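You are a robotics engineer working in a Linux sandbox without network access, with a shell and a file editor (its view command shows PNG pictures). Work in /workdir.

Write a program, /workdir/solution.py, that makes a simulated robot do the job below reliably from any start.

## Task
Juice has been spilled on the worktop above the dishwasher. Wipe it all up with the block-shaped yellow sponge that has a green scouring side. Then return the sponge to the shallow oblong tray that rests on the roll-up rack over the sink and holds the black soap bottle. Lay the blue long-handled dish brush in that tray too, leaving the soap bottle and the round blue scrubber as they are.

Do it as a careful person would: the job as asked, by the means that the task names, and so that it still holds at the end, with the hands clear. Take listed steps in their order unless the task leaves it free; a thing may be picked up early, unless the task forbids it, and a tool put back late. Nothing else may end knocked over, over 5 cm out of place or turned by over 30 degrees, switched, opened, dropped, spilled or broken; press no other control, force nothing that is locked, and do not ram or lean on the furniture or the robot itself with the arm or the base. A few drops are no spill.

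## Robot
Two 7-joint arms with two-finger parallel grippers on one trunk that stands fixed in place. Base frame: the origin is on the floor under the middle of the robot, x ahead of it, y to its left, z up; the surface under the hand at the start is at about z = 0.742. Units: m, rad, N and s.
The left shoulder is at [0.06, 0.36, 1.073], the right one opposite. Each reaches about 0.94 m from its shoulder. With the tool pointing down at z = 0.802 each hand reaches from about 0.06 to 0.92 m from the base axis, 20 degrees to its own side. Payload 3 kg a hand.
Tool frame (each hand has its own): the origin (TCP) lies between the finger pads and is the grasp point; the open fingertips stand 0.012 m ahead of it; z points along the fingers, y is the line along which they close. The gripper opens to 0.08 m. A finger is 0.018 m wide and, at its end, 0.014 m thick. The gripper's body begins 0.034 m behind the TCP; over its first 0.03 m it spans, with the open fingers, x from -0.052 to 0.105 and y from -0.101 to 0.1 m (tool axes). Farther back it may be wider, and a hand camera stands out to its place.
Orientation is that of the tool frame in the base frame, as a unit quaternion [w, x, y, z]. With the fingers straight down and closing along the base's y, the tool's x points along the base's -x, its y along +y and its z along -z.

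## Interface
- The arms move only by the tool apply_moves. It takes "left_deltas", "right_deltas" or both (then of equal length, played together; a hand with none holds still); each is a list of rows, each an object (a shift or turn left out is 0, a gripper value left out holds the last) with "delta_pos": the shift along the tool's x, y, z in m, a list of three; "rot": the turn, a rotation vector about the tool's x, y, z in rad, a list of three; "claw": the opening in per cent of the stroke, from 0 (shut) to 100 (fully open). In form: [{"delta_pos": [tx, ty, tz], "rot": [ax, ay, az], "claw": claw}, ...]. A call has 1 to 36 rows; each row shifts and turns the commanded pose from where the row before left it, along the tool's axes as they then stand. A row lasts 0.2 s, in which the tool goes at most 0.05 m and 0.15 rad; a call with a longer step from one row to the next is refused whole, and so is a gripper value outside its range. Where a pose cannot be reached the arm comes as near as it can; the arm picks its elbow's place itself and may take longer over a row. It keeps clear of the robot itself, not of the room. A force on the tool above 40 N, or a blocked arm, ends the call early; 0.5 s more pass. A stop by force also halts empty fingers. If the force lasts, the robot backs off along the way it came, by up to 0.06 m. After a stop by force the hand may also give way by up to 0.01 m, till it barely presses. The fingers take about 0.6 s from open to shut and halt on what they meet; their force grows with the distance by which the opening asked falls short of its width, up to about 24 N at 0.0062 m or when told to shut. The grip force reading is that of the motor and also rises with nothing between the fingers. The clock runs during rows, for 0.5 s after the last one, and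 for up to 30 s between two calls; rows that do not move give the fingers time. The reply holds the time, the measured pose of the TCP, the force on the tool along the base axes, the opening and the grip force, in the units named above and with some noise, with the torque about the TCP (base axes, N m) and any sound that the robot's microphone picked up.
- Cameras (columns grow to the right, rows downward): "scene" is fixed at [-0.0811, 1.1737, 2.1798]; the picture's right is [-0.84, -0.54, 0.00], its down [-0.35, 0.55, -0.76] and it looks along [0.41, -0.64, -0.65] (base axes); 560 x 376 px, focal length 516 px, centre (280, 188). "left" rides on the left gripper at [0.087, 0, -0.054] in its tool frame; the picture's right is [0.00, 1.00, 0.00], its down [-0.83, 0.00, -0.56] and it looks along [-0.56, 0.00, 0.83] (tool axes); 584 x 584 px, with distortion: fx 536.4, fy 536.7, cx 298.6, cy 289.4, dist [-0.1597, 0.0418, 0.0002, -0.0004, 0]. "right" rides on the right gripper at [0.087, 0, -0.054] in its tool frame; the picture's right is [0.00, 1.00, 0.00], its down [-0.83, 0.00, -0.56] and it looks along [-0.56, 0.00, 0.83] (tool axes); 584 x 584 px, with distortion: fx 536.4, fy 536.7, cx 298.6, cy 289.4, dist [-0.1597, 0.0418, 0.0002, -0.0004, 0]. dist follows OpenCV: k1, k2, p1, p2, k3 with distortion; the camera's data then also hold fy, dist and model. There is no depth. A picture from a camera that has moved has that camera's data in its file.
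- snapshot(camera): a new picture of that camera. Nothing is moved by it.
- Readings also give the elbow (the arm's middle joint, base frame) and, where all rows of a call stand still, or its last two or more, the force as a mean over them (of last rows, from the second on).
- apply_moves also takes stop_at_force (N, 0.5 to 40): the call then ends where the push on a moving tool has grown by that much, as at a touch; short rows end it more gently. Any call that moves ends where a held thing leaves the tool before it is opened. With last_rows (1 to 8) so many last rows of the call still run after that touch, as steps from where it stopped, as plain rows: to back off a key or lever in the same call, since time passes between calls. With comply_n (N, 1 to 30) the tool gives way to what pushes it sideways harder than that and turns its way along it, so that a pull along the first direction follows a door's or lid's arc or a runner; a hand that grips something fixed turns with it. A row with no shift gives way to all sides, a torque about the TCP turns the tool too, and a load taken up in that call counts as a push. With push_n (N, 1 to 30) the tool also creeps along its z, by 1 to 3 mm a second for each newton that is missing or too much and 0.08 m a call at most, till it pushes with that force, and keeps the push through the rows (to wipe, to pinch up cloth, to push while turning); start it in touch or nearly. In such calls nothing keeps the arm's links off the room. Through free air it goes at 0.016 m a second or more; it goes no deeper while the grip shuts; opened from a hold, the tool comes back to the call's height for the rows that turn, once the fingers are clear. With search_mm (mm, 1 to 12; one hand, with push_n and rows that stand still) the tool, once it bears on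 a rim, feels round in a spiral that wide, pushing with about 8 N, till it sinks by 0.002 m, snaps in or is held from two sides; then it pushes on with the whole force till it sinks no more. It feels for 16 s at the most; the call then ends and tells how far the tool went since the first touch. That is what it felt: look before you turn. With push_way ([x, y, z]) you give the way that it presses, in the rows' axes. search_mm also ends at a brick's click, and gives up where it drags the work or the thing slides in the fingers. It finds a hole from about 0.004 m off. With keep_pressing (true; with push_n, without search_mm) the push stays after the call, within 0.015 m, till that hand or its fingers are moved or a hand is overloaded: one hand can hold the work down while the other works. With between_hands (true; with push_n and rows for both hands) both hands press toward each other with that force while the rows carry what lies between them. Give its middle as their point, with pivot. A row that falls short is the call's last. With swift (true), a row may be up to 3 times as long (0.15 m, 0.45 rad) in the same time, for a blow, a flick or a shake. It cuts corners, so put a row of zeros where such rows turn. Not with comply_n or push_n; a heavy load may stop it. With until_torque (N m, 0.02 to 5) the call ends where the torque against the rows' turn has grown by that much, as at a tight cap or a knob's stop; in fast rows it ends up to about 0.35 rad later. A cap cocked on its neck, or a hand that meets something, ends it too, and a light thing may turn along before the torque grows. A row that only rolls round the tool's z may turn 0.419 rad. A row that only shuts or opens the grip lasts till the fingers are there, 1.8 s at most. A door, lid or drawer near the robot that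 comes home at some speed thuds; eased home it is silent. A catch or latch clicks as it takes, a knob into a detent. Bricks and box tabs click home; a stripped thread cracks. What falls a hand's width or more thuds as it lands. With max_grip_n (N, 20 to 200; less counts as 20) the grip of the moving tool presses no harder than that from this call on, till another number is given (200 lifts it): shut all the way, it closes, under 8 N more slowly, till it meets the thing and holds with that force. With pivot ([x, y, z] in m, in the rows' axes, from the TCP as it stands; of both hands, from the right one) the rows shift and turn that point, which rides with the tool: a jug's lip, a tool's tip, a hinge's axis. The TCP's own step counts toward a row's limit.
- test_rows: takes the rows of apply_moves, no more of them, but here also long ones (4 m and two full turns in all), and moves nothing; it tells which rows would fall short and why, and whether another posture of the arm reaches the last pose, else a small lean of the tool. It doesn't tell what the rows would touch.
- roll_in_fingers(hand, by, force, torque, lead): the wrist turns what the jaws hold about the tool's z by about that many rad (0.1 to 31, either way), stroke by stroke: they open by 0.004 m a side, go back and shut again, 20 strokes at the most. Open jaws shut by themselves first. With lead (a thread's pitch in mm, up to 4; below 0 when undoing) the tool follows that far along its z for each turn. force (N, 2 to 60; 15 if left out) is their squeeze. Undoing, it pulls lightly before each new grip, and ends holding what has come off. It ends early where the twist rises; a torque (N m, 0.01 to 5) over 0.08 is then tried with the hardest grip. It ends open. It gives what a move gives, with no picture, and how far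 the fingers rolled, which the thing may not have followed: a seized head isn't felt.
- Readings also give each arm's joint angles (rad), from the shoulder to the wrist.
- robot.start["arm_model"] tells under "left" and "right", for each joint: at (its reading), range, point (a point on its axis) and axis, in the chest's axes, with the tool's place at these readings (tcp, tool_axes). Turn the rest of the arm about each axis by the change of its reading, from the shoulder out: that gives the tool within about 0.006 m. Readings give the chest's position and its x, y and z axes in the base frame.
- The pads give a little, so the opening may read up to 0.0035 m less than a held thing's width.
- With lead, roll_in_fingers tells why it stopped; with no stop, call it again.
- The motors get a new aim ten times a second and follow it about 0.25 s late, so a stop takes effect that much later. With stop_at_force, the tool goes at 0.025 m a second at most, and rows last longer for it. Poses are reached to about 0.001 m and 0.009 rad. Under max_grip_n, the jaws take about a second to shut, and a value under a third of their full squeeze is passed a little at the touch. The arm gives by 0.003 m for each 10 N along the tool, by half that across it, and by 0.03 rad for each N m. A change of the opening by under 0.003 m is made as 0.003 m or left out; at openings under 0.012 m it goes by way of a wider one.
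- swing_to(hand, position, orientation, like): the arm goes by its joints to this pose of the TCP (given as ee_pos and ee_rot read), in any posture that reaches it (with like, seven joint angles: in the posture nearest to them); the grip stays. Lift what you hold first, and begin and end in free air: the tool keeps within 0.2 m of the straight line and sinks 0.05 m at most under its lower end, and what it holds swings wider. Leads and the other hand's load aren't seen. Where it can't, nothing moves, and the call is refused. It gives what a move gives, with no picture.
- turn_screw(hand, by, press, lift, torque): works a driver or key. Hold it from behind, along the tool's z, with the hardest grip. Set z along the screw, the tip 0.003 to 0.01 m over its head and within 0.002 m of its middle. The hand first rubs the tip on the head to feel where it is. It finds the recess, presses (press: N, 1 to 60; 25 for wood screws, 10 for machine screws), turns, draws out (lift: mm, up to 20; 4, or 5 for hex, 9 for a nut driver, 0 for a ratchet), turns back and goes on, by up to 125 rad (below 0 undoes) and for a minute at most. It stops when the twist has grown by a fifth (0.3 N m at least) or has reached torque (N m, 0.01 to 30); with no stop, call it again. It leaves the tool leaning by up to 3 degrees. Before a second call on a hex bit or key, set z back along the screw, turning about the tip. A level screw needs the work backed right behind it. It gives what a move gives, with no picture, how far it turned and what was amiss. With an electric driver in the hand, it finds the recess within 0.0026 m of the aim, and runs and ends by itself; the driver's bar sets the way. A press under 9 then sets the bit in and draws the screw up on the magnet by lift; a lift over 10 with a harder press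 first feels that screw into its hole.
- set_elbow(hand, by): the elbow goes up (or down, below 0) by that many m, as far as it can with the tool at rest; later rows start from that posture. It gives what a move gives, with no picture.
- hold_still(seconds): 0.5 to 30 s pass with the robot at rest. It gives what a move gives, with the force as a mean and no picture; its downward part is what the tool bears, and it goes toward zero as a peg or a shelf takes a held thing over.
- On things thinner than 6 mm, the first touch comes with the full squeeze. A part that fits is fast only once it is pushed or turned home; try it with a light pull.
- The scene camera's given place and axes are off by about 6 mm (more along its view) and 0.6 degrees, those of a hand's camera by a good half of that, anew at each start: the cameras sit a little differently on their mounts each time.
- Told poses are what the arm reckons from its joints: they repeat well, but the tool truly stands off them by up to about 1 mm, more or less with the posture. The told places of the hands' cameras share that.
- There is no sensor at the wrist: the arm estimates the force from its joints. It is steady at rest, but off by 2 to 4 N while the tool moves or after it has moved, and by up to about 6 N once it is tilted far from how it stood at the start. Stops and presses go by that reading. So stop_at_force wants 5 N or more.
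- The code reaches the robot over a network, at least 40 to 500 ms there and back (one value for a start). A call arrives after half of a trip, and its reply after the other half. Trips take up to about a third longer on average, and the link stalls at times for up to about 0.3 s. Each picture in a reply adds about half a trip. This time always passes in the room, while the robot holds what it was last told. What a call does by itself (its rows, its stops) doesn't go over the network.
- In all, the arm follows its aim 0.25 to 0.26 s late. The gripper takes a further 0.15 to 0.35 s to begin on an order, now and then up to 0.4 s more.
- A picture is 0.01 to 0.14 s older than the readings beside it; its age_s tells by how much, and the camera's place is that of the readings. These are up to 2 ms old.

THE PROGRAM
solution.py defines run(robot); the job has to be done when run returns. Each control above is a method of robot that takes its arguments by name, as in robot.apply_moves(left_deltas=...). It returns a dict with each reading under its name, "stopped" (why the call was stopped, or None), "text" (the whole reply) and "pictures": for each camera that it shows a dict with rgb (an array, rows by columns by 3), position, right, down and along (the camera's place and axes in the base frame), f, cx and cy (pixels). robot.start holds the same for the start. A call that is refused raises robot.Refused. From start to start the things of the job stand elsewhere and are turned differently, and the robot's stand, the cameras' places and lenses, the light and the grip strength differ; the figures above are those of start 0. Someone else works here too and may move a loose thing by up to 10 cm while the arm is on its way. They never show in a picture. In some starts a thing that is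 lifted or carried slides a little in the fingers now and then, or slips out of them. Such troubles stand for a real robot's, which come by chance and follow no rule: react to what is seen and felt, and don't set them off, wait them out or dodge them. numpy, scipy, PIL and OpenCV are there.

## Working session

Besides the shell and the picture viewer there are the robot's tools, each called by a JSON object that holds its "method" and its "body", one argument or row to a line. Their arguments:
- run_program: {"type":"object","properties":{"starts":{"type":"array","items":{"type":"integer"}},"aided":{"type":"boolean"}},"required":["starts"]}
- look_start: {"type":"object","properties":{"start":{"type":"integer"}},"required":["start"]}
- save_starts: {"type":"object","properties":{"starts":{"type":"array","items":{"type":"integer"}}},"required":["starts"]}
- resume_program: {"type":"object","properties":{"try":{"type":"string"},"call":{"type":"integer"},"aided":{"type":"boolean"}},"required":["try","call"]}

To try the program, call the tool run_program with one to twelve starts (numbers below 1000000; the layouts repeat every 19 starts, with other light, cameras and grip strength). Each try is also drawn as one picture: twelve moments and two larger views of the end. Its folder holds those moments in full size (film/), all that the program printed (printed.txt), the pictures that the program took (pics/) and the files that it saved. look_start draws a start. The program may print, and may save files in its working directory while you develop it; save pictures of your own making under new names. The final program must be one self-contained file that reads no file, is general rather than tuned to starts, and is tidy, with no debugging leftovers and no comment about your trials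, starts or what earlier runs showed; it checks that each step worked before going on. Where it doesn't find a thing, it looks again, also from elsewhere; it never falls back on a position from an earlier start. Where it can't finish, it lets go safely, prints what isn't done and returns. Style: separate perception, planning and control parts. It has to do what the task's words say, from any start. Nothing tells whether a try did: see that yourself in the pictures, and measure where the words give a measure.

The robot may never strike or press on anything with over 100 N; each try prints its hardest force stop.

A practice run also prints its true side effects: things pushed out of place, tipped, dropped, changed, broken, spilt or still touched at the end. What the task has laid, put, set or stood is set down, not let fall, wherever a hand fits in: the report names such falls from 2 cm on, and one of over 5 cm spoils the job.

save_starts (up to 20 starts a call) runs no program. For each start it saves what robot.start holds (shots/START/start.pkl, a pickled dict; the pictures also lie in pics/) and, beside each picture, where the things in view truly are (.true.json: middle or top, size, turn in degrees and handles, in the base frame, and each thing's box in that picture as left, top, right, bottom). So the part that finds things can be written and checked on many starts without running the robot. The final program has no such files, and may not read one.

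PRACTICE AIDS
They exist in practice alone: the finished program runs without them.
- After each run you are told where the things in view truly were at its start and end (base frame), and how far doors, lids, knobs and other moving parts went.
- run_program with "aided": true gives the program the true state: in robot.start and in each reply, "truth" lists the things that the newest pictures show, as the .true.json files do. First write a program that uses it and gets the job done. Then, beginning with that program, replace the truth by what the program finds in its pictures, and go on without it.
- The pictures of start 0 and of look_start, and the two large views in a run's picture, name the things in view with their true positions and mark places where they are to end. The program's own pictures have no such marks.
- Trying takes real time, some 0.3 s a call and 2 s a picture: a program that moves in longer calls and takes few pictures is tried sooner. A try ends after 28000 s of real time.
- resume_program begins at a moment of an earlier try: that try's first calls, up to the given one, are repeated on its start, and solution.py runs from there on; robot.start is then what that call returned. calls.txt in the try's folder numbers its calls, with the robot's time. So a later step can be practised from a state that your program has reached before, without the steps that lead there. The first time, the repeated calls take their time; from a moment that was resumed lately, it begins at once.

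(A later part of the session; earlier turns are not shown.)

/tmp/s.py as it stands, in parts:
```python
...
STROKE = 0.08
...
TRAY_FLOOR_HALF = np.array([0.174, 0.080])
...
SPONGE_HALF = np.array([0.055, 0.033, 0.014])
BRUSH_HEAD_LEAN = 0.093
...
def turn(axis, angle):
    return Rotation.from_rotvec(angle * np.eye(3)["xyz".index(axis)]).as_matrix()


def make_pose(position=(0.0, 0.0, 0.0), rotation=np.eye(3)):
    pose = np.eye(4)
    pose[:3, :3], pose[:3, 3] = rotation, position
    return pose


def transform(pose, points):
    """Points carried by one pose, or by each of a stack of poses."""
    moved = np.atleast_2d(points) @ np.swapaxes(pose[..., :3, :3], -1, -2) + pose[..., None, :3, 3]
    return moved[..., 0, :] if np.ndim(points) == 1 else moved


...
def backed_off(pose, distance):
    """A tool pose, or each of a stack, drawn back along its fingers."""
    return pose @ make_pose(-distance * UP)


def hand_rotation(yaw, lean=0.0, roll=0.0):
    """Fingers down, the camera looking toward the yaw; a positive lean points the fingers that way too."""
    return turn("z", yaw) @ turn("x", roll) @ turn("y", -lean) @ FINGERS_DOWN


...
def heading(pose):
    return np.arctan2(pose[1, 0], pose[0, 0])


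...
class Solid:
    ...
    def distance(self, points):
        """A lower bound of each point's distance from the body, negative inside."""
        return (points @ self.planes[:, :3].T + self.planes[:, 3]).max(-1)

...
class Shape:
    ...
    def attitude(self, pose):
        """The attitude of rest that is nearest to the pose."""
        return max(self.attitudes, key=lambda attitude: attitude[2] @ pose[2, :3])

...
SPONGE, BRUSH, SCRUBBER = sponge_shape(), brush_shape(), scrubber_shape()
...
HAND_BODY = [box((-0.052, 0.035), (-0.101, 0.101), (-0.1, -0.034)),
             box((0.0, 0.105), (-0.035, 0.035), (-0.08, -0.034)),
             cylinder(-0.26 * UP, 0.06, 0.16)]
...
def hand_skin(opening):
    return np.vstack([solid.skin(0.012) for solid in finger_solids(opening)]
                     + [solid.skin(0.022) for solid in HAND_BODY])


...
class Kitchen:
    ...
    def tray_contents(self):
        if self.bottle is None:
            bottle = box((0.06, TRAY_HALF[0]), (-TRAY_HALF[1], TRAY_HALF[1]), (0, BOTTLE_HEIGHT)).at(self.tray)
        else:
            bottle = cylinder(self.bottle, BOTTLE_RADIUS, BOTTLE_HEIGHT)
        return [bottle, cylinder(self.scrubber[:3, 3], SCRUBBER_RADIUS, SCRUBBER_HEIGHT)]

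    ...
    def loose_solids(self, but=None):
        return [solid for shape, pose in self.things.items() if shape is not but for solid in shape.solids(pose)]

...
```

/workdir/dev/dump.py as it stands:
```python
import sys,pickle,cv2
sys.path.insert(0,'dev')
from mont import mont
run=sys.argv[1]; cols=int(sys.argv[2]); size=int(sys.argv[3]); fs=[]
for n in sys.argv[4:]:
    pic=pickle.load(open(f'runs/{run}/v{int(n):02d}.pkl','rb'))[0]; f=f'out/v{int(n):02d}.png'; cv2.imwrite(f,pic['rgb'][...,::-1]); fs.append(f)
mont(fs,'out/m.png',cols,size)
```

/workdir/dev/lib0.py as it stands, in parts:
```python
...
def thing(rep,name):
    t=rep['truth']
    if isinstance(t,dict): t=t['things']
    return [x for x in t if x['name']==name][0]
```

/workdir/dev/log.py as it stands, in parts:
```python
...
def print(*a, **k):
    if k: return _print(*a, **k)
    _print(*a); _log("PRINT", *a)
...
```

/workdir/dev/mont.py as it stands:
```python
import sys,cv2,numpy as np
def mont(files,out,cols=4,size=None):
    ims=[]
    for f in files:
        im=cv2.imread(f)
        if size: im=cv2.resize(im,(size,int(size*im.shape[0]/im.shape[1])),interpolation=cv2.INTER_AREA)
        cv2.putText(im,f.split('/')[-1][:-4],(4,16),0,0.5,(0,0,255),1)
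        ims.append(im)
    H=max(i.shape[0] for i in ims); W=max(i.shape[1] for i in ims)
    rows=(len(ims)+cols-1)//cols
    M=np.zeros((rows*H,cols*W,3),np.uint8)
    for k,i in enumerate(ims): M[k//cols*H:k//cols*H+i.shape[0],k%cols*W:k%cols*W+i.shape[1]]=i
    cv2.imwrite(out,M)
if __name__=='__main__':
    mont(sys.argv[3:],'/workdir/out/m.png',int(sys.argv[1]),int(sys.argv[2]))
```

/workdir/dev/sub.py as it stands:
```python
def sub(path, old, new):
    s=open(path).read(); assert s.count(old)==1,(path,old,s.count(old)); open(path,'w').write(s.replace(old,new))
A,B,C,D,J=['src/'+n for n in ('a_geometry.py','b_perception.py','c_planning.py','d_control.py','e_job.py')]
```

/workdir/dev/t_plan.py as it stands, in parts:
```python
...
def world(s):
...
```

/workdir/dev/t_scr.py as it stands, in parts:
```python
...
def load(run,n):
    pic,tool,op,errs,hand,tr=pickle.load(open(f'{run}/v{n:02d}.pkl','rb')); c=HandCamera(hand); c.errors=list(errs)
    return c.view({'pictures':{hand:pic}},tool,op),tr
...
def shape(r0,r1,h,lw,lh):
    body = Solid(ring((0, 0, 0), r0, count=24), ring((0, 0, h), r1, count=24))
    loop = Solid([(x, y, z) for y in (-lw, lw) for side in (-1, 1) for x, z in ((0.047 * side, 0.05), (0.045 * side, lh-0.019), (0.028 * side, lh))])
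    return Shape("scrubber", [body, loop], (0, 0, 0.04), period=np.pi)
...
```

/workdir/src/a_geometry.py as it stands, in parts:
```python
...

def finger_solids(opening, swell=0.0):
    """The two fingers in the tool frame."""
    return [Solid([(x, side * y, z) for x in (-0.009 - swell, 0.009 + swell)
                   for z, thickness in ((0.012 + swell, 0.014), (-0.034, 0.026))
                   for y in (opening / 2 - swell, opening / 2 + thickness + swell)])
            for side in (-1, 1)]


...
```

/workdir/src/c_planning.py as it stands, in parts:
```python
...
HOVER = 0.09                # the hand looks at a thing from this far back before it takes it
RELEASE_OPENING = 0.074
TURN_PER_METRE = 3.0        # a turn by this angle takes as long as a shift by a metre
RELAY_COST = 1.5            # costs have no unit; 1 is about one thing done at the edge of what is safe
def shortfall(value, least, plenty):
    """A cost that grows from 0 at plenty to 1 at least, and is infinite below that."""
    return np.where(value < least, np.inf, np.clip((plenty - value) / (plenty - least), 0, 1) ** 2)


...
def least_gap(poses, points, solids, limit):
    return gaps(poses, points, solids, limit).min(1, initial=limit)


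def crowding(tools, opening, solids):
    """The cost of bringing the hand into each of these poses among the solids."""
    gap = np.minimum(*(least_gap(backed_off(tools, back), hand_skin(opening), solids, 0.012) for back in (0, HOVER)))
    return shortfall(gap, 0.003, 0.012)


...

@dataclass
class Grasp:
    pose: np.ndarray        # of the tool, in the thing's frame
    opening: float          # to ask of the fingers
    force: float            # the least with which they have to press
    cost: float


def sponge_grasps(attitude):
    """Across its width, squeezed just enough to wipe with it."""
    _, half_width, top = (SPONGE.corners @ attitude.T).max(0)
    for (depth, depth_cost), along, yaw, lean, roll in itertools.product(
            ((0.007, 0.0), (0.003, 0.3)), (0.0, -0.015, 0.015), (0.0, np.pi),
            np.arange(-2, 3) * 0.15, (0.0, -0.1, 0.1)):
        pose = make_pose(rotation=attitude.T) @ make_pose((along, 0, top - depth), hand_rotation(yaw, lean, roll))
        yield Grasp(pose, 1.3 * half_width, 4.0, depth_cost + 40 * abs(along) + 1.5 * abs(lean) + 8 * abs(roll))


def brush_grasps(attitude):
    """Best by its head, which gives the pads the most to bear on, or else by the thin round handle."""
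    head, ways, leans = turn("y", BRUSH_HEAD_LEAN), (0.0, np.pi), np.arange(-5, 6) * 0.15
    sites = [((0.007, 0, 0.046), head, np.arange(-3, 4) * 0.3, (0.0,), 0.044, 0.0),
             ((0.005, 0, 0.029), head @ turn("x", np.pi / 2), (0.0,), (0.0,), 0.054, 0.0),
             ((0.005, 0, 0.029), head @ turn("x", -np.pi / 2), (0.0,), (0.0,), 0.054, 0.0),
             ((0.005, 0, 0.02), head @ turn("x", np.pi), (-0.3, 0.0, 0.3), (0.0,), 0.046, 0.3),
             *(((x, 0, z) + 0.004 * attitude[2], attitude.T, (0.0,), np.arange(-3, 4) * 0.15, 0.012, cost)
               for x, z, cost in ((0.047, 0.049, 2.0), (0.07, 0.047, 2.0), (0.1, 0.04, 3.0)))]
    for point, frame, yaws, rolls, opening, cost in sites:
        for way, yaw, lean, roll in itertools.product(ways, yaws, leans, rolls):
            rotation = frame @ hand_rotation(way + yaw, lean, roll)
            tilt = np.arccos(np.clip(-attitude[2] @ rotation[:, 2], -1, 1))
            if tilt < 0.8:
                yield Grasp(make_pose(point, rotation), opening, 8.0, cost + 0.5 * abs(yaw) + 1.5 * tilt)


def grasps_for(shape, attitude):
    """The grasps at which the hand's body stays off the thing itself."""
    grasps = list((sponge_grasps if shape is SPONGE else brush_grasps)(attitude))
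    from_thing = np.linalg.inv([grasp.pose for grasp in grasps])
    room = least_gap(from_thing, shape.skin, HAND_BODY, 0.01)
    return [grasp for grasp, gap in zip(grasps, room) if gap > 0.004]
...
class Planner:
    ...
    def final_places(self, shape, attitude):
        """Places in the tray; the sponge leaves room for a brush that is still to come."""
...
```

```bash
cd /workdir; grep -A32 "PLAN dish" runs/015_start183/log.txt | cut -c1-170; grep -A22 " 267.1 " runs/016_start208/log.txt | grep -E "look|fit" | cut -c1-150; grep -h "HAS_SLID True" -B2 runs/01[2356]*/log.txt | grep "dish" | cut -c1-150
```

```text
 155.5 PLAN dish brush right site [0.007 0.    0.046] tilt/yaw [0.053 0.227 3.117] goal [ 0.622 -0.255  0.926] -3 cost 4.8 strokes 0
 164.1    mv r 22  [0.787, -0.0311, 1.0432] F [0.7, 2.4, 0.2] w 0.0801 0.0 
 164.1    look r v34
 164.1   fit dish brush m 0.82 at [ 0.805 -0.033  0.942] yaw 143 tilt 0 bottom 0.9095 ERR [-0.   2.9 -5.8] yaw -0.8
 167.1    mv r 6  [0.7936, -0.0295, 0.9892] F [1.1, 0.9, 0.8] w 0.0801 0.1 
 167.1    look r v35
 167.1   fit dish brush m 0.85 at [ 0.807 -0.034  0.942] yaw 147 tilt 0 bottom 0.9095 ERR [-1.5 -2.  -5.8] yaw 3.2
 170.2    mv r 4 {'stop_at_force': 10} [0.8015, -0.0309, 0.9557] F [-0.3, 2.8, 1.6] w 0.0801 0.0 
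 171.7    mv r 1  [0.8015, -0.0308, 0.9558] F [-0.4, 3.0, 1.6] w 0.0477 12.7 
 172.8    mv r 1  [0.8015, -0.0308, 0.9559] F [-0.5, 3.0, 1.6] w 0.0477 12.5 
 172.8    look r v36
 172.8   fit dish brush m 0.91 at [ 0.805 -0.033  0.939] yaw 143 tilt 0 bottom 0.9067 ERR [ 1.4  1.1 -8.5] yaw -3.0
 175.5    mv r 4  [0.8017, -0.0304, 1.018] F [-0.4, 2.1, -2.4] w 0.0477 12.8 
 175.5    look r v37
 175.5 HAS_SLID False
 177.8    mv r 4  [0.7412, -0.0313, 1.0178] F [-0.5, 2.8, -0.8] w 0.0477 12.8 
 177.8    look r v38
 177.8 HAS_SLID False
 186.5    mv r 36  [0.5105, -0.2405, 1.0177] F [0.1, 3.5, -1.3] w 0.0477 12.9 
 186.5    look r v39
 186.5   fit dish brush m 0.83 at [ 0.504 -0.241  0.993] yaw -3 tilt 0 bottom 0.9600 ERR [ -3.2  -2.3 -16.2] yaw -2.9
 186.5 HAS_SLID True
 188.5    mv r 2  [0.5105, -0.2409, 1.0135] F [1.0, 2.5, -0.7] w 0.0477 12.2 
 188.5    look r v40
 188.5 HAS_SLID False
 191.2    mv r 6  [0.6298, -0.2557, 1.0131] F [0.1, 1.8, -0.5] w 0.0477 12.9 
 191.2    look r v41
 191.2 HAS_SLID False
 193.1    mv r 2  [0.6307, -0.2547, 0.9971] F [0.6, 1.3, 1.2] w 0.0477 12.4 
 193.1    look r v42
 193.1 HAS_SLID False
 197.5    mv r 15 {'stop_at_force': 6.0} [0.6307, -0.2544, 0.9737] F [0.8, 1.7, 1.5] w 0.0477 12.5 stopped in row 15 (right hand): the force on the tool changed by as muc
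 199.0    mv r 1  [0.6308, -0.2545, 0.9736] F [1.6, 1.4, 1.5] w 0.0735 0.0 
 271.6    look r v58
 271.6   fit dish brush m 0.77 at [0.593 0.019 0.94 ] yaw 1 tilt 154 bottom 0.9118 ERR [-2.7  1.7 -3.9] yaw 2.6
 273.9    look r v59
 273.9   fit dish brush m 0.48 at [0.593 0.02  0.987] yaw 1 tilt 154 bottom 0.9586 ERR [ 13.5 -11.8  30.9] yaw -6.4
 275.9    look r v60
 279.9    look r v61
 279.9   fit dish brush m 0.26 at [ 0.501 -0.269  1.013] yaw -4 tilt 153 bottom 0.9846 ERR [ 51.2 -79.5  38.8] yaw -49.4
 186.5   fit dish brush m 0.83 at [ 0.504 -0.241  0.993] yaw -3 tilt 0 bottom 0.9600 ERR [ -3.2  -2.3 -16.2] yaw -2.9
```

```bash
cd /workdir; python3 - <<'E'
import sys,pickle,cv2
sys.path.insert(0,'dev')
from mont import mont
fs=[]
for run,ns in (('015_start183',(36,38,39,42)),('016_start208',(58,59,60,61)),('016_start198',(34,35,36,37))):
    for n in ns:
        pic=pickle.load(open(f'runs/{run}/v{int(n):02d}.pkl','rb'))[0]; f=f'out/{run}_{int(n):02d}.png'; cv2.imwrite(f,pic['rgb'][...,::-1]); fs.append(f)
mont(fs,'out/m.png',4,330)
E
python3 - <<'E'
import pickle
for n in (36,38,39,40,42):
    d=pickle.load(open(f'/workdir/runs/015_start183/v{n}.pkl','rb'))
    print([t for t in d[5] if t['name']=='dish brush'])
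E
```

```text
[{'name': 'dish brush', 'centre': [0.741, 0.013, 0.94], 'size': [0.216, 0.054, 0.064], 'yaw': -34.0, 'tilt': 6, 'foot_top_z': [0.896, 0.984]}]
[{'name': 'dish brush', 'centre': [0.68, 0.013, 1.001], 'size': [0.216, 0.054, 0.064], 'yaw': -34.0, 'tilt': 7, 'foot_top_z': [0.957, 1.046]}]
[{'name': 'dish brush', 'centre': [0.586, -0.243, 1.001], 'size': [0.216, 0.054, 0.064], 'yaw': 180.0, 'tilt': 7, 'foot_top_z': [0.956, 1.045]}]
[{'name': 'dish brush', 'centre': [0.586, -0.243, 0.997], 'size': [0.216, 0.054, 0.064], 'yaw': 180.0, 'tilt': 7, 'foot_top_z': [0.952, 1.042]}]
[{'name': 'dish brush', 'centre': [0.706, -0.258, 0.98], 'size': [0.216, 0.054, 0.064], 'yaw': 179.0, 'tilt': 7, 'foot_top_z': [0.935, 1.025]}]
```

View /workdir/out/m.png

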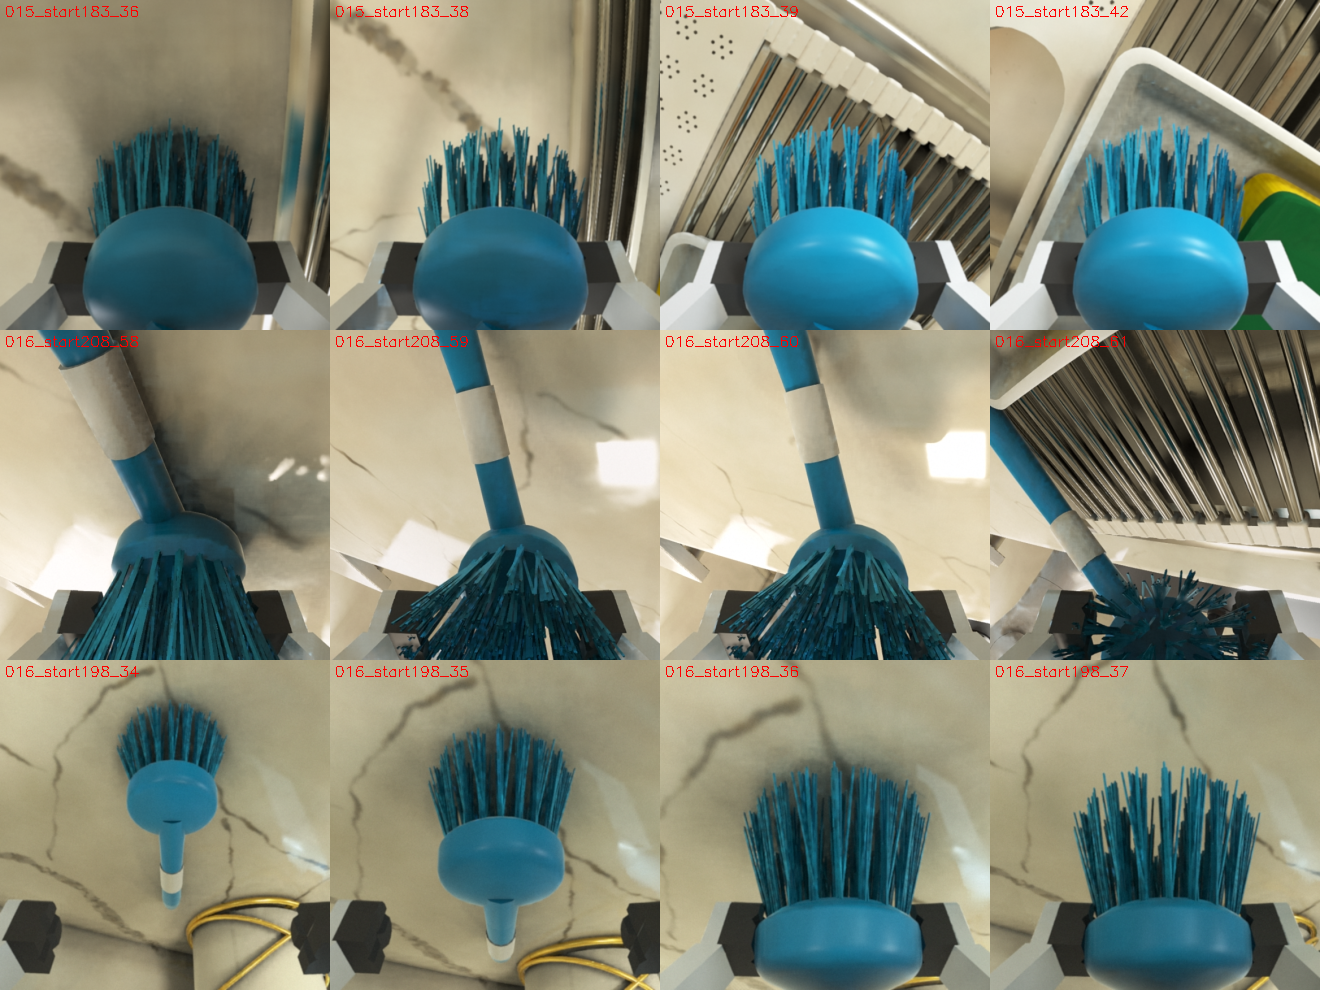

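```bash
cd /workdir; cat > dev/t_fit.py <<'E'
import sys; sys.path.insert(0,'dev')
from t_plan import *
k,P,off=world(0)
for sy in (None,0.021,0.03,0.043):
  for sx in (-0.112,):
    k.things={BRUSH:k.things[BRUSH]}
    if sy is not None: k.things[SPONGE]=k.tray@make_pose((sx,sy,0.014))
    for i,att in enumerate(BRUSH.attitudes):
        pl=P.final_places(BRUSH,att)
        if not len(pl.costs): print(sy,i,'none'); continue
        loc=np.linalg.inv(k.tray)@pl.poses[0]
        room=min(least_gap(pl.poses[:1],BRUSH.skin,k.tray_contents()+k.loose_solids(but=BRUSH),0.03)[0],(TRAY_FLOOR_HALF-np.abs(transform(loc,BRUSH.corners)[:,:2])).min())
        print(sy,i,len(pl.costs),'cost %.2f room %.4f'%(pl.costs[0],room),transform(loc,BRUSH.core),'yaw %.0f'%np.degrees(heading(loc)))
E
python3 dev/t_fit.py; python3 dev/dump.py 016_start195 3 440 $(grep -B3 "measure dish" runs/016_start195/log.txt | grep -o "v[0-9]*$" | tr -d v | tail -6)
```

```text
None 0 300 cost 0.29 room 0.0124 [-0.13  -0.039  0.033] yaw -7
None 1 59 cost 1.24 room 0.0049 [-0.136 -0.042  0.027] yaw -0
None 2 300 cost 0.46 room 0.0112 [-0.1   -0.027  0.027] yaw -14
None 3 261 cost 0.69 room 0.0084 [-0.133 -0.033  0.028] yaw -7
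None 4 300 cost 0.21 room 0.0144 [-0.127 -0.033  0.028] yaw -11
0.021 0 300 cost 1.10 room 0.0066 [-0.052 -0.045  0.033] yaw -7
0.021 1 22 cost 1.64 room 0.0030 [-0.139 -0.042  0.027] yaw -0
0.021 2 47 cost 1.55 room 0.0037 [-0.1   -0.048  0.027] yaw -2
0.021 3 none
0.021 4 300 cost 1.01 room 0.0071 [-0.058 -0.042  0.028] yaw -11
0.03 0 300 cost 0.53 room 0.0096 [-0.13  -0.042  0.033] yaw -7
0.03 1 43 cost 1.24 room 0.0049 [-0.136 -0.042  0.027] yaw -0
0.03 2 201 cost 0.97 room 0.0068 [-0.103 -0.042  0.027] yaw -7
0.03 3 121 cost 1.16 room 0.0054 [-0.136 -0.036  0.028] yaw -7
0.03 4 300 cost 0.57 room 0.0091 [-0.136 -0.042  0.028] yaw -9
0.043 0 300 cost 0.29 room 0.0124 [-0.13  -0.039  0.033] yaw -7
0.043 1 57 cost 1.24 room 0.0049 [-0.136 -0.042  0.027] yaw -0
0.043 2 300 cost 0.55 room 0.0101 [-0.1   -0.033  0.027] yaw -11
0.043 3 206 cost 0.69 room 0.0084 [-0.133 -0.033  0.028] yaw -7
0.043 4 300 cost 0.24 room 0.0133 [-0.133 -0.033  0.028] yaw -11
```

View /workdir/out/m.png

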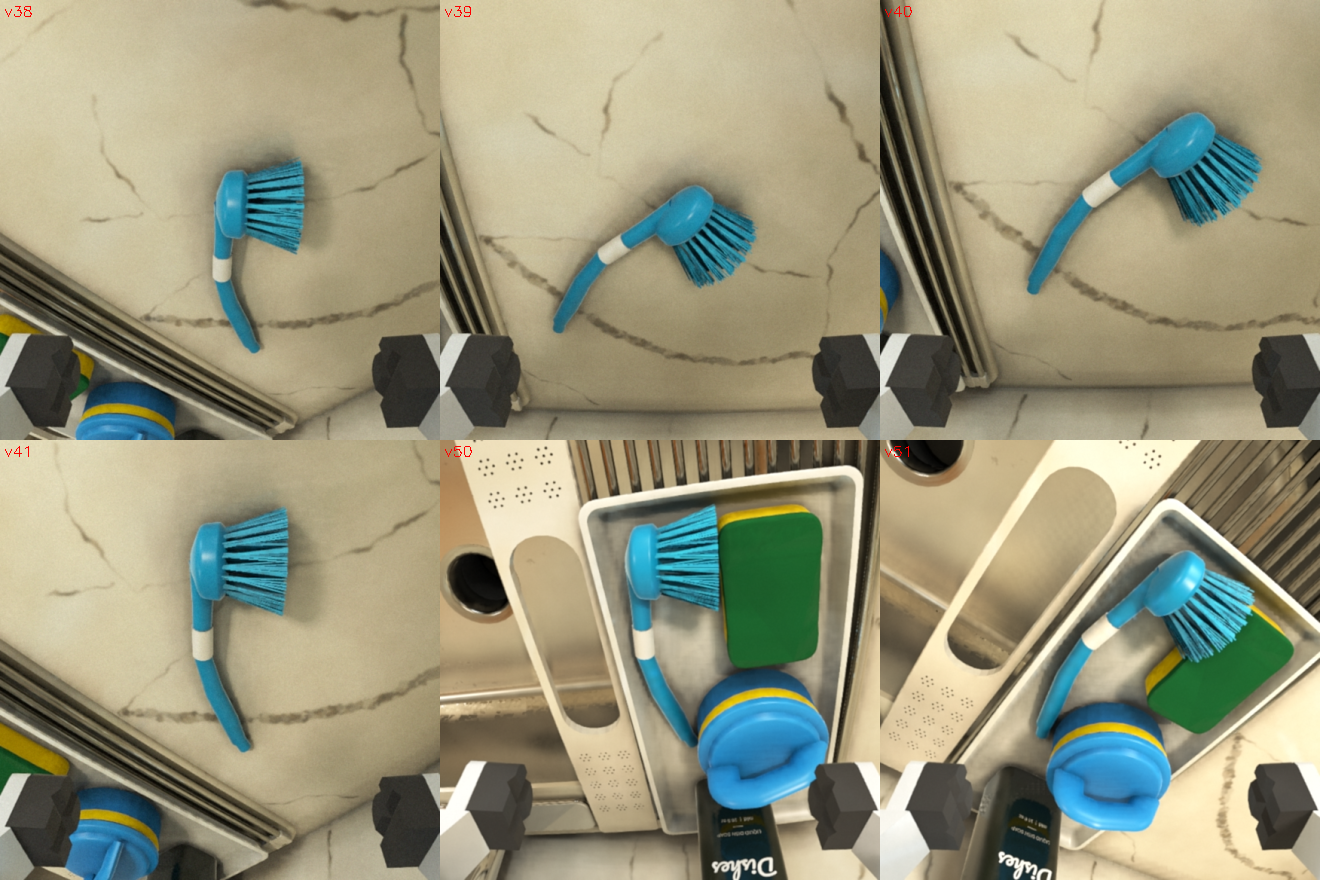

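```bash
cd /workdir; python3 - <<'E'
import sys; sys.path.insert(0,'dev')
from sheet import truth
import pickle,glob
seen={}
for f in sorted(glob.glob('runs/016_start190/v*.pkl')):
    for t in pickle.load(open(f,'rb'))[5] or []:
        key=t['name']+(str(round(t['centre'][1],2)) if 'rod' in t['name'] else '')
        seen.setdefault(key,t)
for k,t in sorted(seen.items()): print({a:b for a,b in t.items() if a!='box'})
E
python3 dev/dump.py 016_start208 3 440 61 62 63 64 66 67
```

```text
{'name': 'dish brush', 'centre': [0.769, 0.334, 0.94], 'size': [0.216, 0.054, 0.064], 'yaw': -159.0, 'tilt': 6, 'foot_top_z': [0.896, 0.984]}
{'name': 'paper towel holder', 'centre': [0.866, 0.562, 1.078], 'size': [0.165, 0.165, 0.328], 'yaw': -90.0, 'tilt': 0, 'foot_top_z': [0.914, 1.242]}
{'name': 'paper towel roll', 'centre': [0.866, 0.562, 1.062], 'size': [0.147, 0.143, 0.281], 'yaw': -90.0, 'tilt': 0, 'foot_top_z': [0.922, 1.203]}
{'name': 'pot scrubber', 'centre': [0.778, -0.138, 0.953], 'corners': [[0.815, -0.174, 0.939], [0.814, -0.101, 0.94], [0.741, -0.102, 0.94], [0.742, -0.175, 0.939]], 'top_z': 0.972}
{'name': 'pull-down spray head', 'centre': [0.741, -0.456, 1.174], 'handles': [[0.741, -0.456, 1.17]], 'moves': 'slides', 'axis': [-0.14, 0.0, -0.99], 'now': -0.0, 'shut_open': [0.0, 0.058]}
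{'name': 'rack rod', 'centre': [0.703, -0.046, 0.925], 'moves': 'turns', 'axis': [1.0, 0.0, 0.0], 'pivot': [0.703, -0.054, 0.925], 'now': -0.0, 'shut_open': [0.0, 42.0]}
{'name': 'rack rod', 'centre': [0.703, -0.061, 0.925], 'moves': 'turns', 'axis': [1.0, 0.0, 0.0], 'pivot': [0.703, -0.069, 0.925], 'now': 0.0, 'shut_open': [0.0, 42.0]}
{'name': 'rack rod', 'centre': [0.703, -0.077, 0.925], 'moves': 'turns', 'axis': [1.0, 0.0, 0.0], 'pivot': [0.703, -0.084, 0.925], 'now': -0.0, 'shut_open': [0.0, 42.0]}
{'name': 'rack rod', 'centre': [0.703, -0.092, 0.925], 'moves': 'turns', 'axis': [1.0, 0.0, 0.0], 'pivot': [0.703, -0.099, 0.925], 'now': -0.0, 'shut_open': [0.0, 42.0]}
{'name': 'rack rod', 'centre': [0.703, -0.107, 0.925], 'moves': 'turns', 'axis': [1.0, 0.0, 0.0], 'pivot': [0.703, -0.114, 0.925], 'now': 0.0, 'shut_open': [0.0, 42.0]}
{'name': 'rack rod', 'centre': [0.703, -0.122, 0.925], 'moves': 'turns', 'axis': [1.0, 0.0, 0.0], 'pivot': [0.703, -0.129, 0.925], 'now': 0.0, 'shut_open': [0.0, 42.0]}
{'name': 'rack rod', 'centre': [0.703, -0.137, 0.925], 'moves': 'turns', 'axis': [1.0, 0.0, 0.0], 'pivot': [0.703, -0.144, 0.925], 'now': 0.0, 'shut_open': [0.0, 42.0]}
{'name': 'rack rod', 'centre': [0.703, -0.152, 0.925], 'moves': 'turns', 'axis': [1.0, 0.0, 0.0], 'pivot': [0.703, -0.16, 0.925], 'now': -0.0, 'shut_open': [0.0, 42.0]}
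{'name': 'rack rod', 'centre': [0.703, -0.167, 0.925], 'moves': 'turns', 'axis': [1.0, 0.0, 0.0], 'pivot': [0.703, -0.175, 0.925], 'now': -0.0, 'shut_open': [0.0, 42.0]}
{'name': 'rack rod', 'centre': [0.703, -0.182, 0.925], 'moves': 'turns', 'axis': [1.0, 0.0, 0.0], 'pivot': [0.703, -0.19, 0.925], 'now': 0.0, 'shut_open': [0.0, 42.0]}
{'name': 'rack rod', 'centre': [0.703, -0.197, 0.925], 'moves': 'turns', 'axis': [1.0, 0.0, 0.0], 'pivot': [0.703, -0.205, 0.925], 'now': -0.0, 'shut_open': [0.0, 42.0]}
{'name': 'rack rod', 'centre': [0.703, -0.212, 0.925], 'moves': 'turns', 'axis': [1.0, 0.0, 0.0], 'pivot': [0.703, -0.22, 0.925], 'now': 0.0, 'shut_open': [0.0, 42.0]}
{'name': 'rack rod', 'centre': [0.703, -0.228, 0.925], 'moves': 'turns', 'axis': [1.0, 0.0, 0.0], 'pivot': [0.703, -0.235, 0.925], 'now': -0.0, 'shut_open': [0.0, 42.0]}
{'name': 'rack rod', 'centre': [0.703, -0.243, 0.925], 'moves': 'turns', 'axis': [1.0, 0.0, 0.0], 'pivot': [0.703, -0.25, 0.925], 'now': -0.0, 'shut_open': [0.0, 42.0]}
{'name': 'roll-up drying rack', 'centre': [0.703, -0.288, 0.924], 'size': [0.073, 0.513, 0.009], 'yaw': -90.0, 'tilt': 0, 'foot_top_z': [0.92, 0.929]}
{'name': 'scrubber grip', 'centre': [0.778, -0.138, 1.0], 'size': [0.108, 0.108, 0.056], 'yaw': -78.0, 'tilt': 0, 'foot_top_z': [0.972, 1.028]}
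{'name': 'soap pump', 'centre': [0.892, -0.166, 1.147], 'handles': [[0.892, -0.16, 1.156]], 'moves': 'slides', 'axis': [0.0, 0.0, -1.0], 'now': -0.0, 'shut_open': [0.0, 0.011]}
{'name': 'sponge', 'centre': [0.58, 0.35, 0.929], 'corners': [[0.611, 0.3, 0.939], [0.607, 0.402, 0.939], [0.549, 0.4, 0.939], [0.553, 0.298, 0.939]], 'top_z': 0.943}
{'name': 'sponge tray', 'top': [0.757, -0.153, 0.932], 'size': [0.15, 0.34], 'yaw': -90.0}
{'name': 'tap spout', 'centre': [0.863, -0.456, 1.251], 'handles': [[0.812, -0.456, 1.326]], 'moves': 'turns', 'axis': [0.0, 0.0, 1.0], 'pivot': [0.928, -0.456, 1.062], 'now': 0.0, 'shut_open': [0.0, 35.0]}
```

View /workdir/out/m.png

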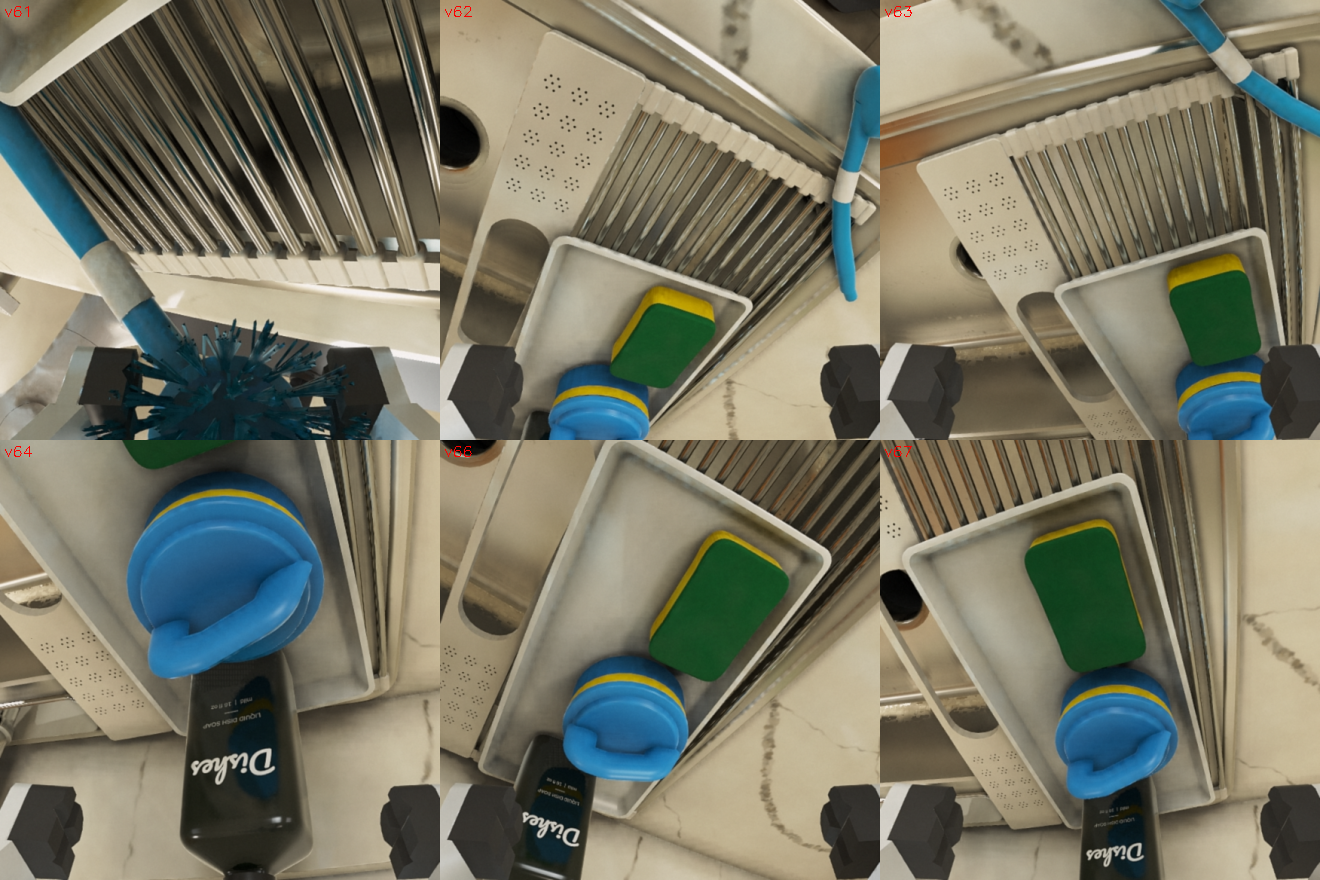

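```bash
cd /workdir; python3 - <<'E'
exec(open('dev/sub.py').read())
sub(C,"""RELEASE_OPENING = 0.074
""","""APPROACH_PLAY, RELEASE_PLAY = 0.018, 0.005      # the least by which the fingers open wider than a thing
""")
sub(C,'''def crowding(tools, opening, solids):
    """The cost of bringing the hand into each of these poses among the solids."""
    gap = np.minimum(*(least_gap(backed_off(tools, back), hand_skin(opening), solids, 0.012) for back in (0, HOVER)))
    return shortfall(gap, 0.003, 0.012)
''','''def hand_gap(tools, opening, solids):
    """How near the hand comes to the solids as it enters or leaves each of these poses."""
    skin = hand_skin(round(min(opening, STROKE), 3))
    return np.minimum(*(least_gap(backed_off(tools, back), skin, solids, 0.012) for back in (0, HOVER)))


def crowding(tools, openings, solids):
    """The cost of bringing the hand into each of these poses, each with its own opening."""
    gap = np.zeros(len(tools))
    for opening in np.unique(openings):
        gap[openings == opening] = hand_gap(tools[openings == opening], opening, solids)
    return shortfall(gap, 0.003, 0.012)
''')
s=open(C).read()
a=s.index('@dataclass\nclass Grasp:'); b=s.index('@dataclass\nclass Places:')
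s=s[:a]+'''@dataclass
class Grasp:
    pose: np.ndarray        # of the tool, in the thing's frame
    width: float            # of the thing between the pads
    opening: float          # to ask of the fingers
    force: float            # the least with which they have to press
    cost: float


def sponge_grasps(attitude):
    """Across its width, squeezed just enough to wipe with it."""
    _, half_width, top = np.abs(attitude) @ SPONGE_HALF
    for (depth, depth_cost), along, yaw, lean, roll in itertools.product(
            ((0.007, 0.0), (0.003, 0.3)), (0.0, -0.015, 0.015), (0.0, np.pi),
            np.arange(-2, 3) * 0.15, (0.0, -0.1, 0.1)):
        pose = make_pose(rotation=attitude.T) @ make_pose((along, 0, top - depth), hand_rotation(yaw, lean, roll))
        cost = depth_cost + 40 * abs(along) + 1.5 * abs(lean) + 8 * abs(roll)
        yield Grasp(pose, round(2 * half_width, 3), 1.26 * half_width, 4.0, cost)


def brush_grasps(attitude):
    """Best by its head, which gives the pads the most to bear on, or else by the thin round handle.

    Upright fingers are much preferred: slanted ones fling the brush aside if it slips.
    """
    head, across, level = turn("y", BRUSH_HEAD_LEAN), turn("z", np.pi / 2), (0.0,)
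    sites = [((0.007, 0, 0.046), head, np.arange(-3, 4) * 0.3, level, 0.048, 0.0),
             ((0.005, 0, 0.024), head @ turn("x", np.pi) @ across, level, (-0.12, 0.0, 0.12), 0.048, 0.3)]
    for side in (head @ turn("x", np.pi / 2), head @ turn("x", -np.pi / 2)):
        sites += [((0.005, 0, 0.029), side, level, level, 0.059, 0.0),
                  ((0.006, 0, 0.031) + 0.003 * attitude[2], side @ across, level, (-0.12, 0.0, 0.12), 0.048, 0.2)]
    for x, z, cost in ((0.047, 0.049, 1.5), (0.07, 0.047, 1.5), (0.1, 0.04, 2.5), (0.13, 0.031, 3.5)):
        sites.append(((x, 0, z) + 0.004 * attitude[2], attitude.T, level, np.arange(-3, 4) * 0.15, 0.015, cost))
    for point, frame, yaws, rolls, width, cost in sites:
        for way, yaw, lean, roll in itertools.product((0.0, np.pi), yaws, np.arange(-7, 8) * 0.11, rolls):
            rotation = frame @ hand_rotation(way + yaw, lean, roll)
            tilt = np.arccos(np.clip(-attitude[2] @ rotation[:, 2], -1, 1))
            if tilt < 0.8:
                yield Grasp(make_pose(point, rotation), width, width - 0.004, 8.0,
                            cost + 0.5 * abs(yaw) + 2 * tilt + 8 * tilt ** 2)


def grasps_for(shape, attitude):
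    """The grasps at which only the pads touch the thing."""
    def is_clear(grasp):
        points = transform(np.linalg.inv(grasp.pose), shape.skin)
        solids = HAND_BODY + finger_solids(grasp.width + APPROACH_PLAY)
        return min(solid.distance(points).min() for solid in solids) > 0.0035

    return list(filter(is_clear, (sponge_grasps if shape is SPONGE else brush_grasps)(attitude)))


'''+s[b:]
open(C,'w').write(s)
sub(A,'''def finger_solids(opening, swell=0.0):''','''@lru_cache(maxsize=64)
def finger_solids(opening, swell=0.0):''')
E
grep -n "RELEASE_OPENING" src/*.py
```

```text
src/c_planning.py:240:        skins = [transform(hold, shape.skin), hand_skin(RELEASE_OPENING)]
src/c_planning.py:320:            totals = costs[hands, spots, holds] + crowding(tools[spots, holds], RELEASE_OPENING, solids)
src/c_planning.py:414:            skin = np.vstack([hand_skin(RELEASE_OPENING), transform(np.linalg.inv(grasp.pose), SPONGE.skin)])
src/e_job.py:242:        if arm.opening < RELEASE_OPENING - 0.002:
src/e_job.py:243:            arm.set_opening(RELEASE_OPENING)
```

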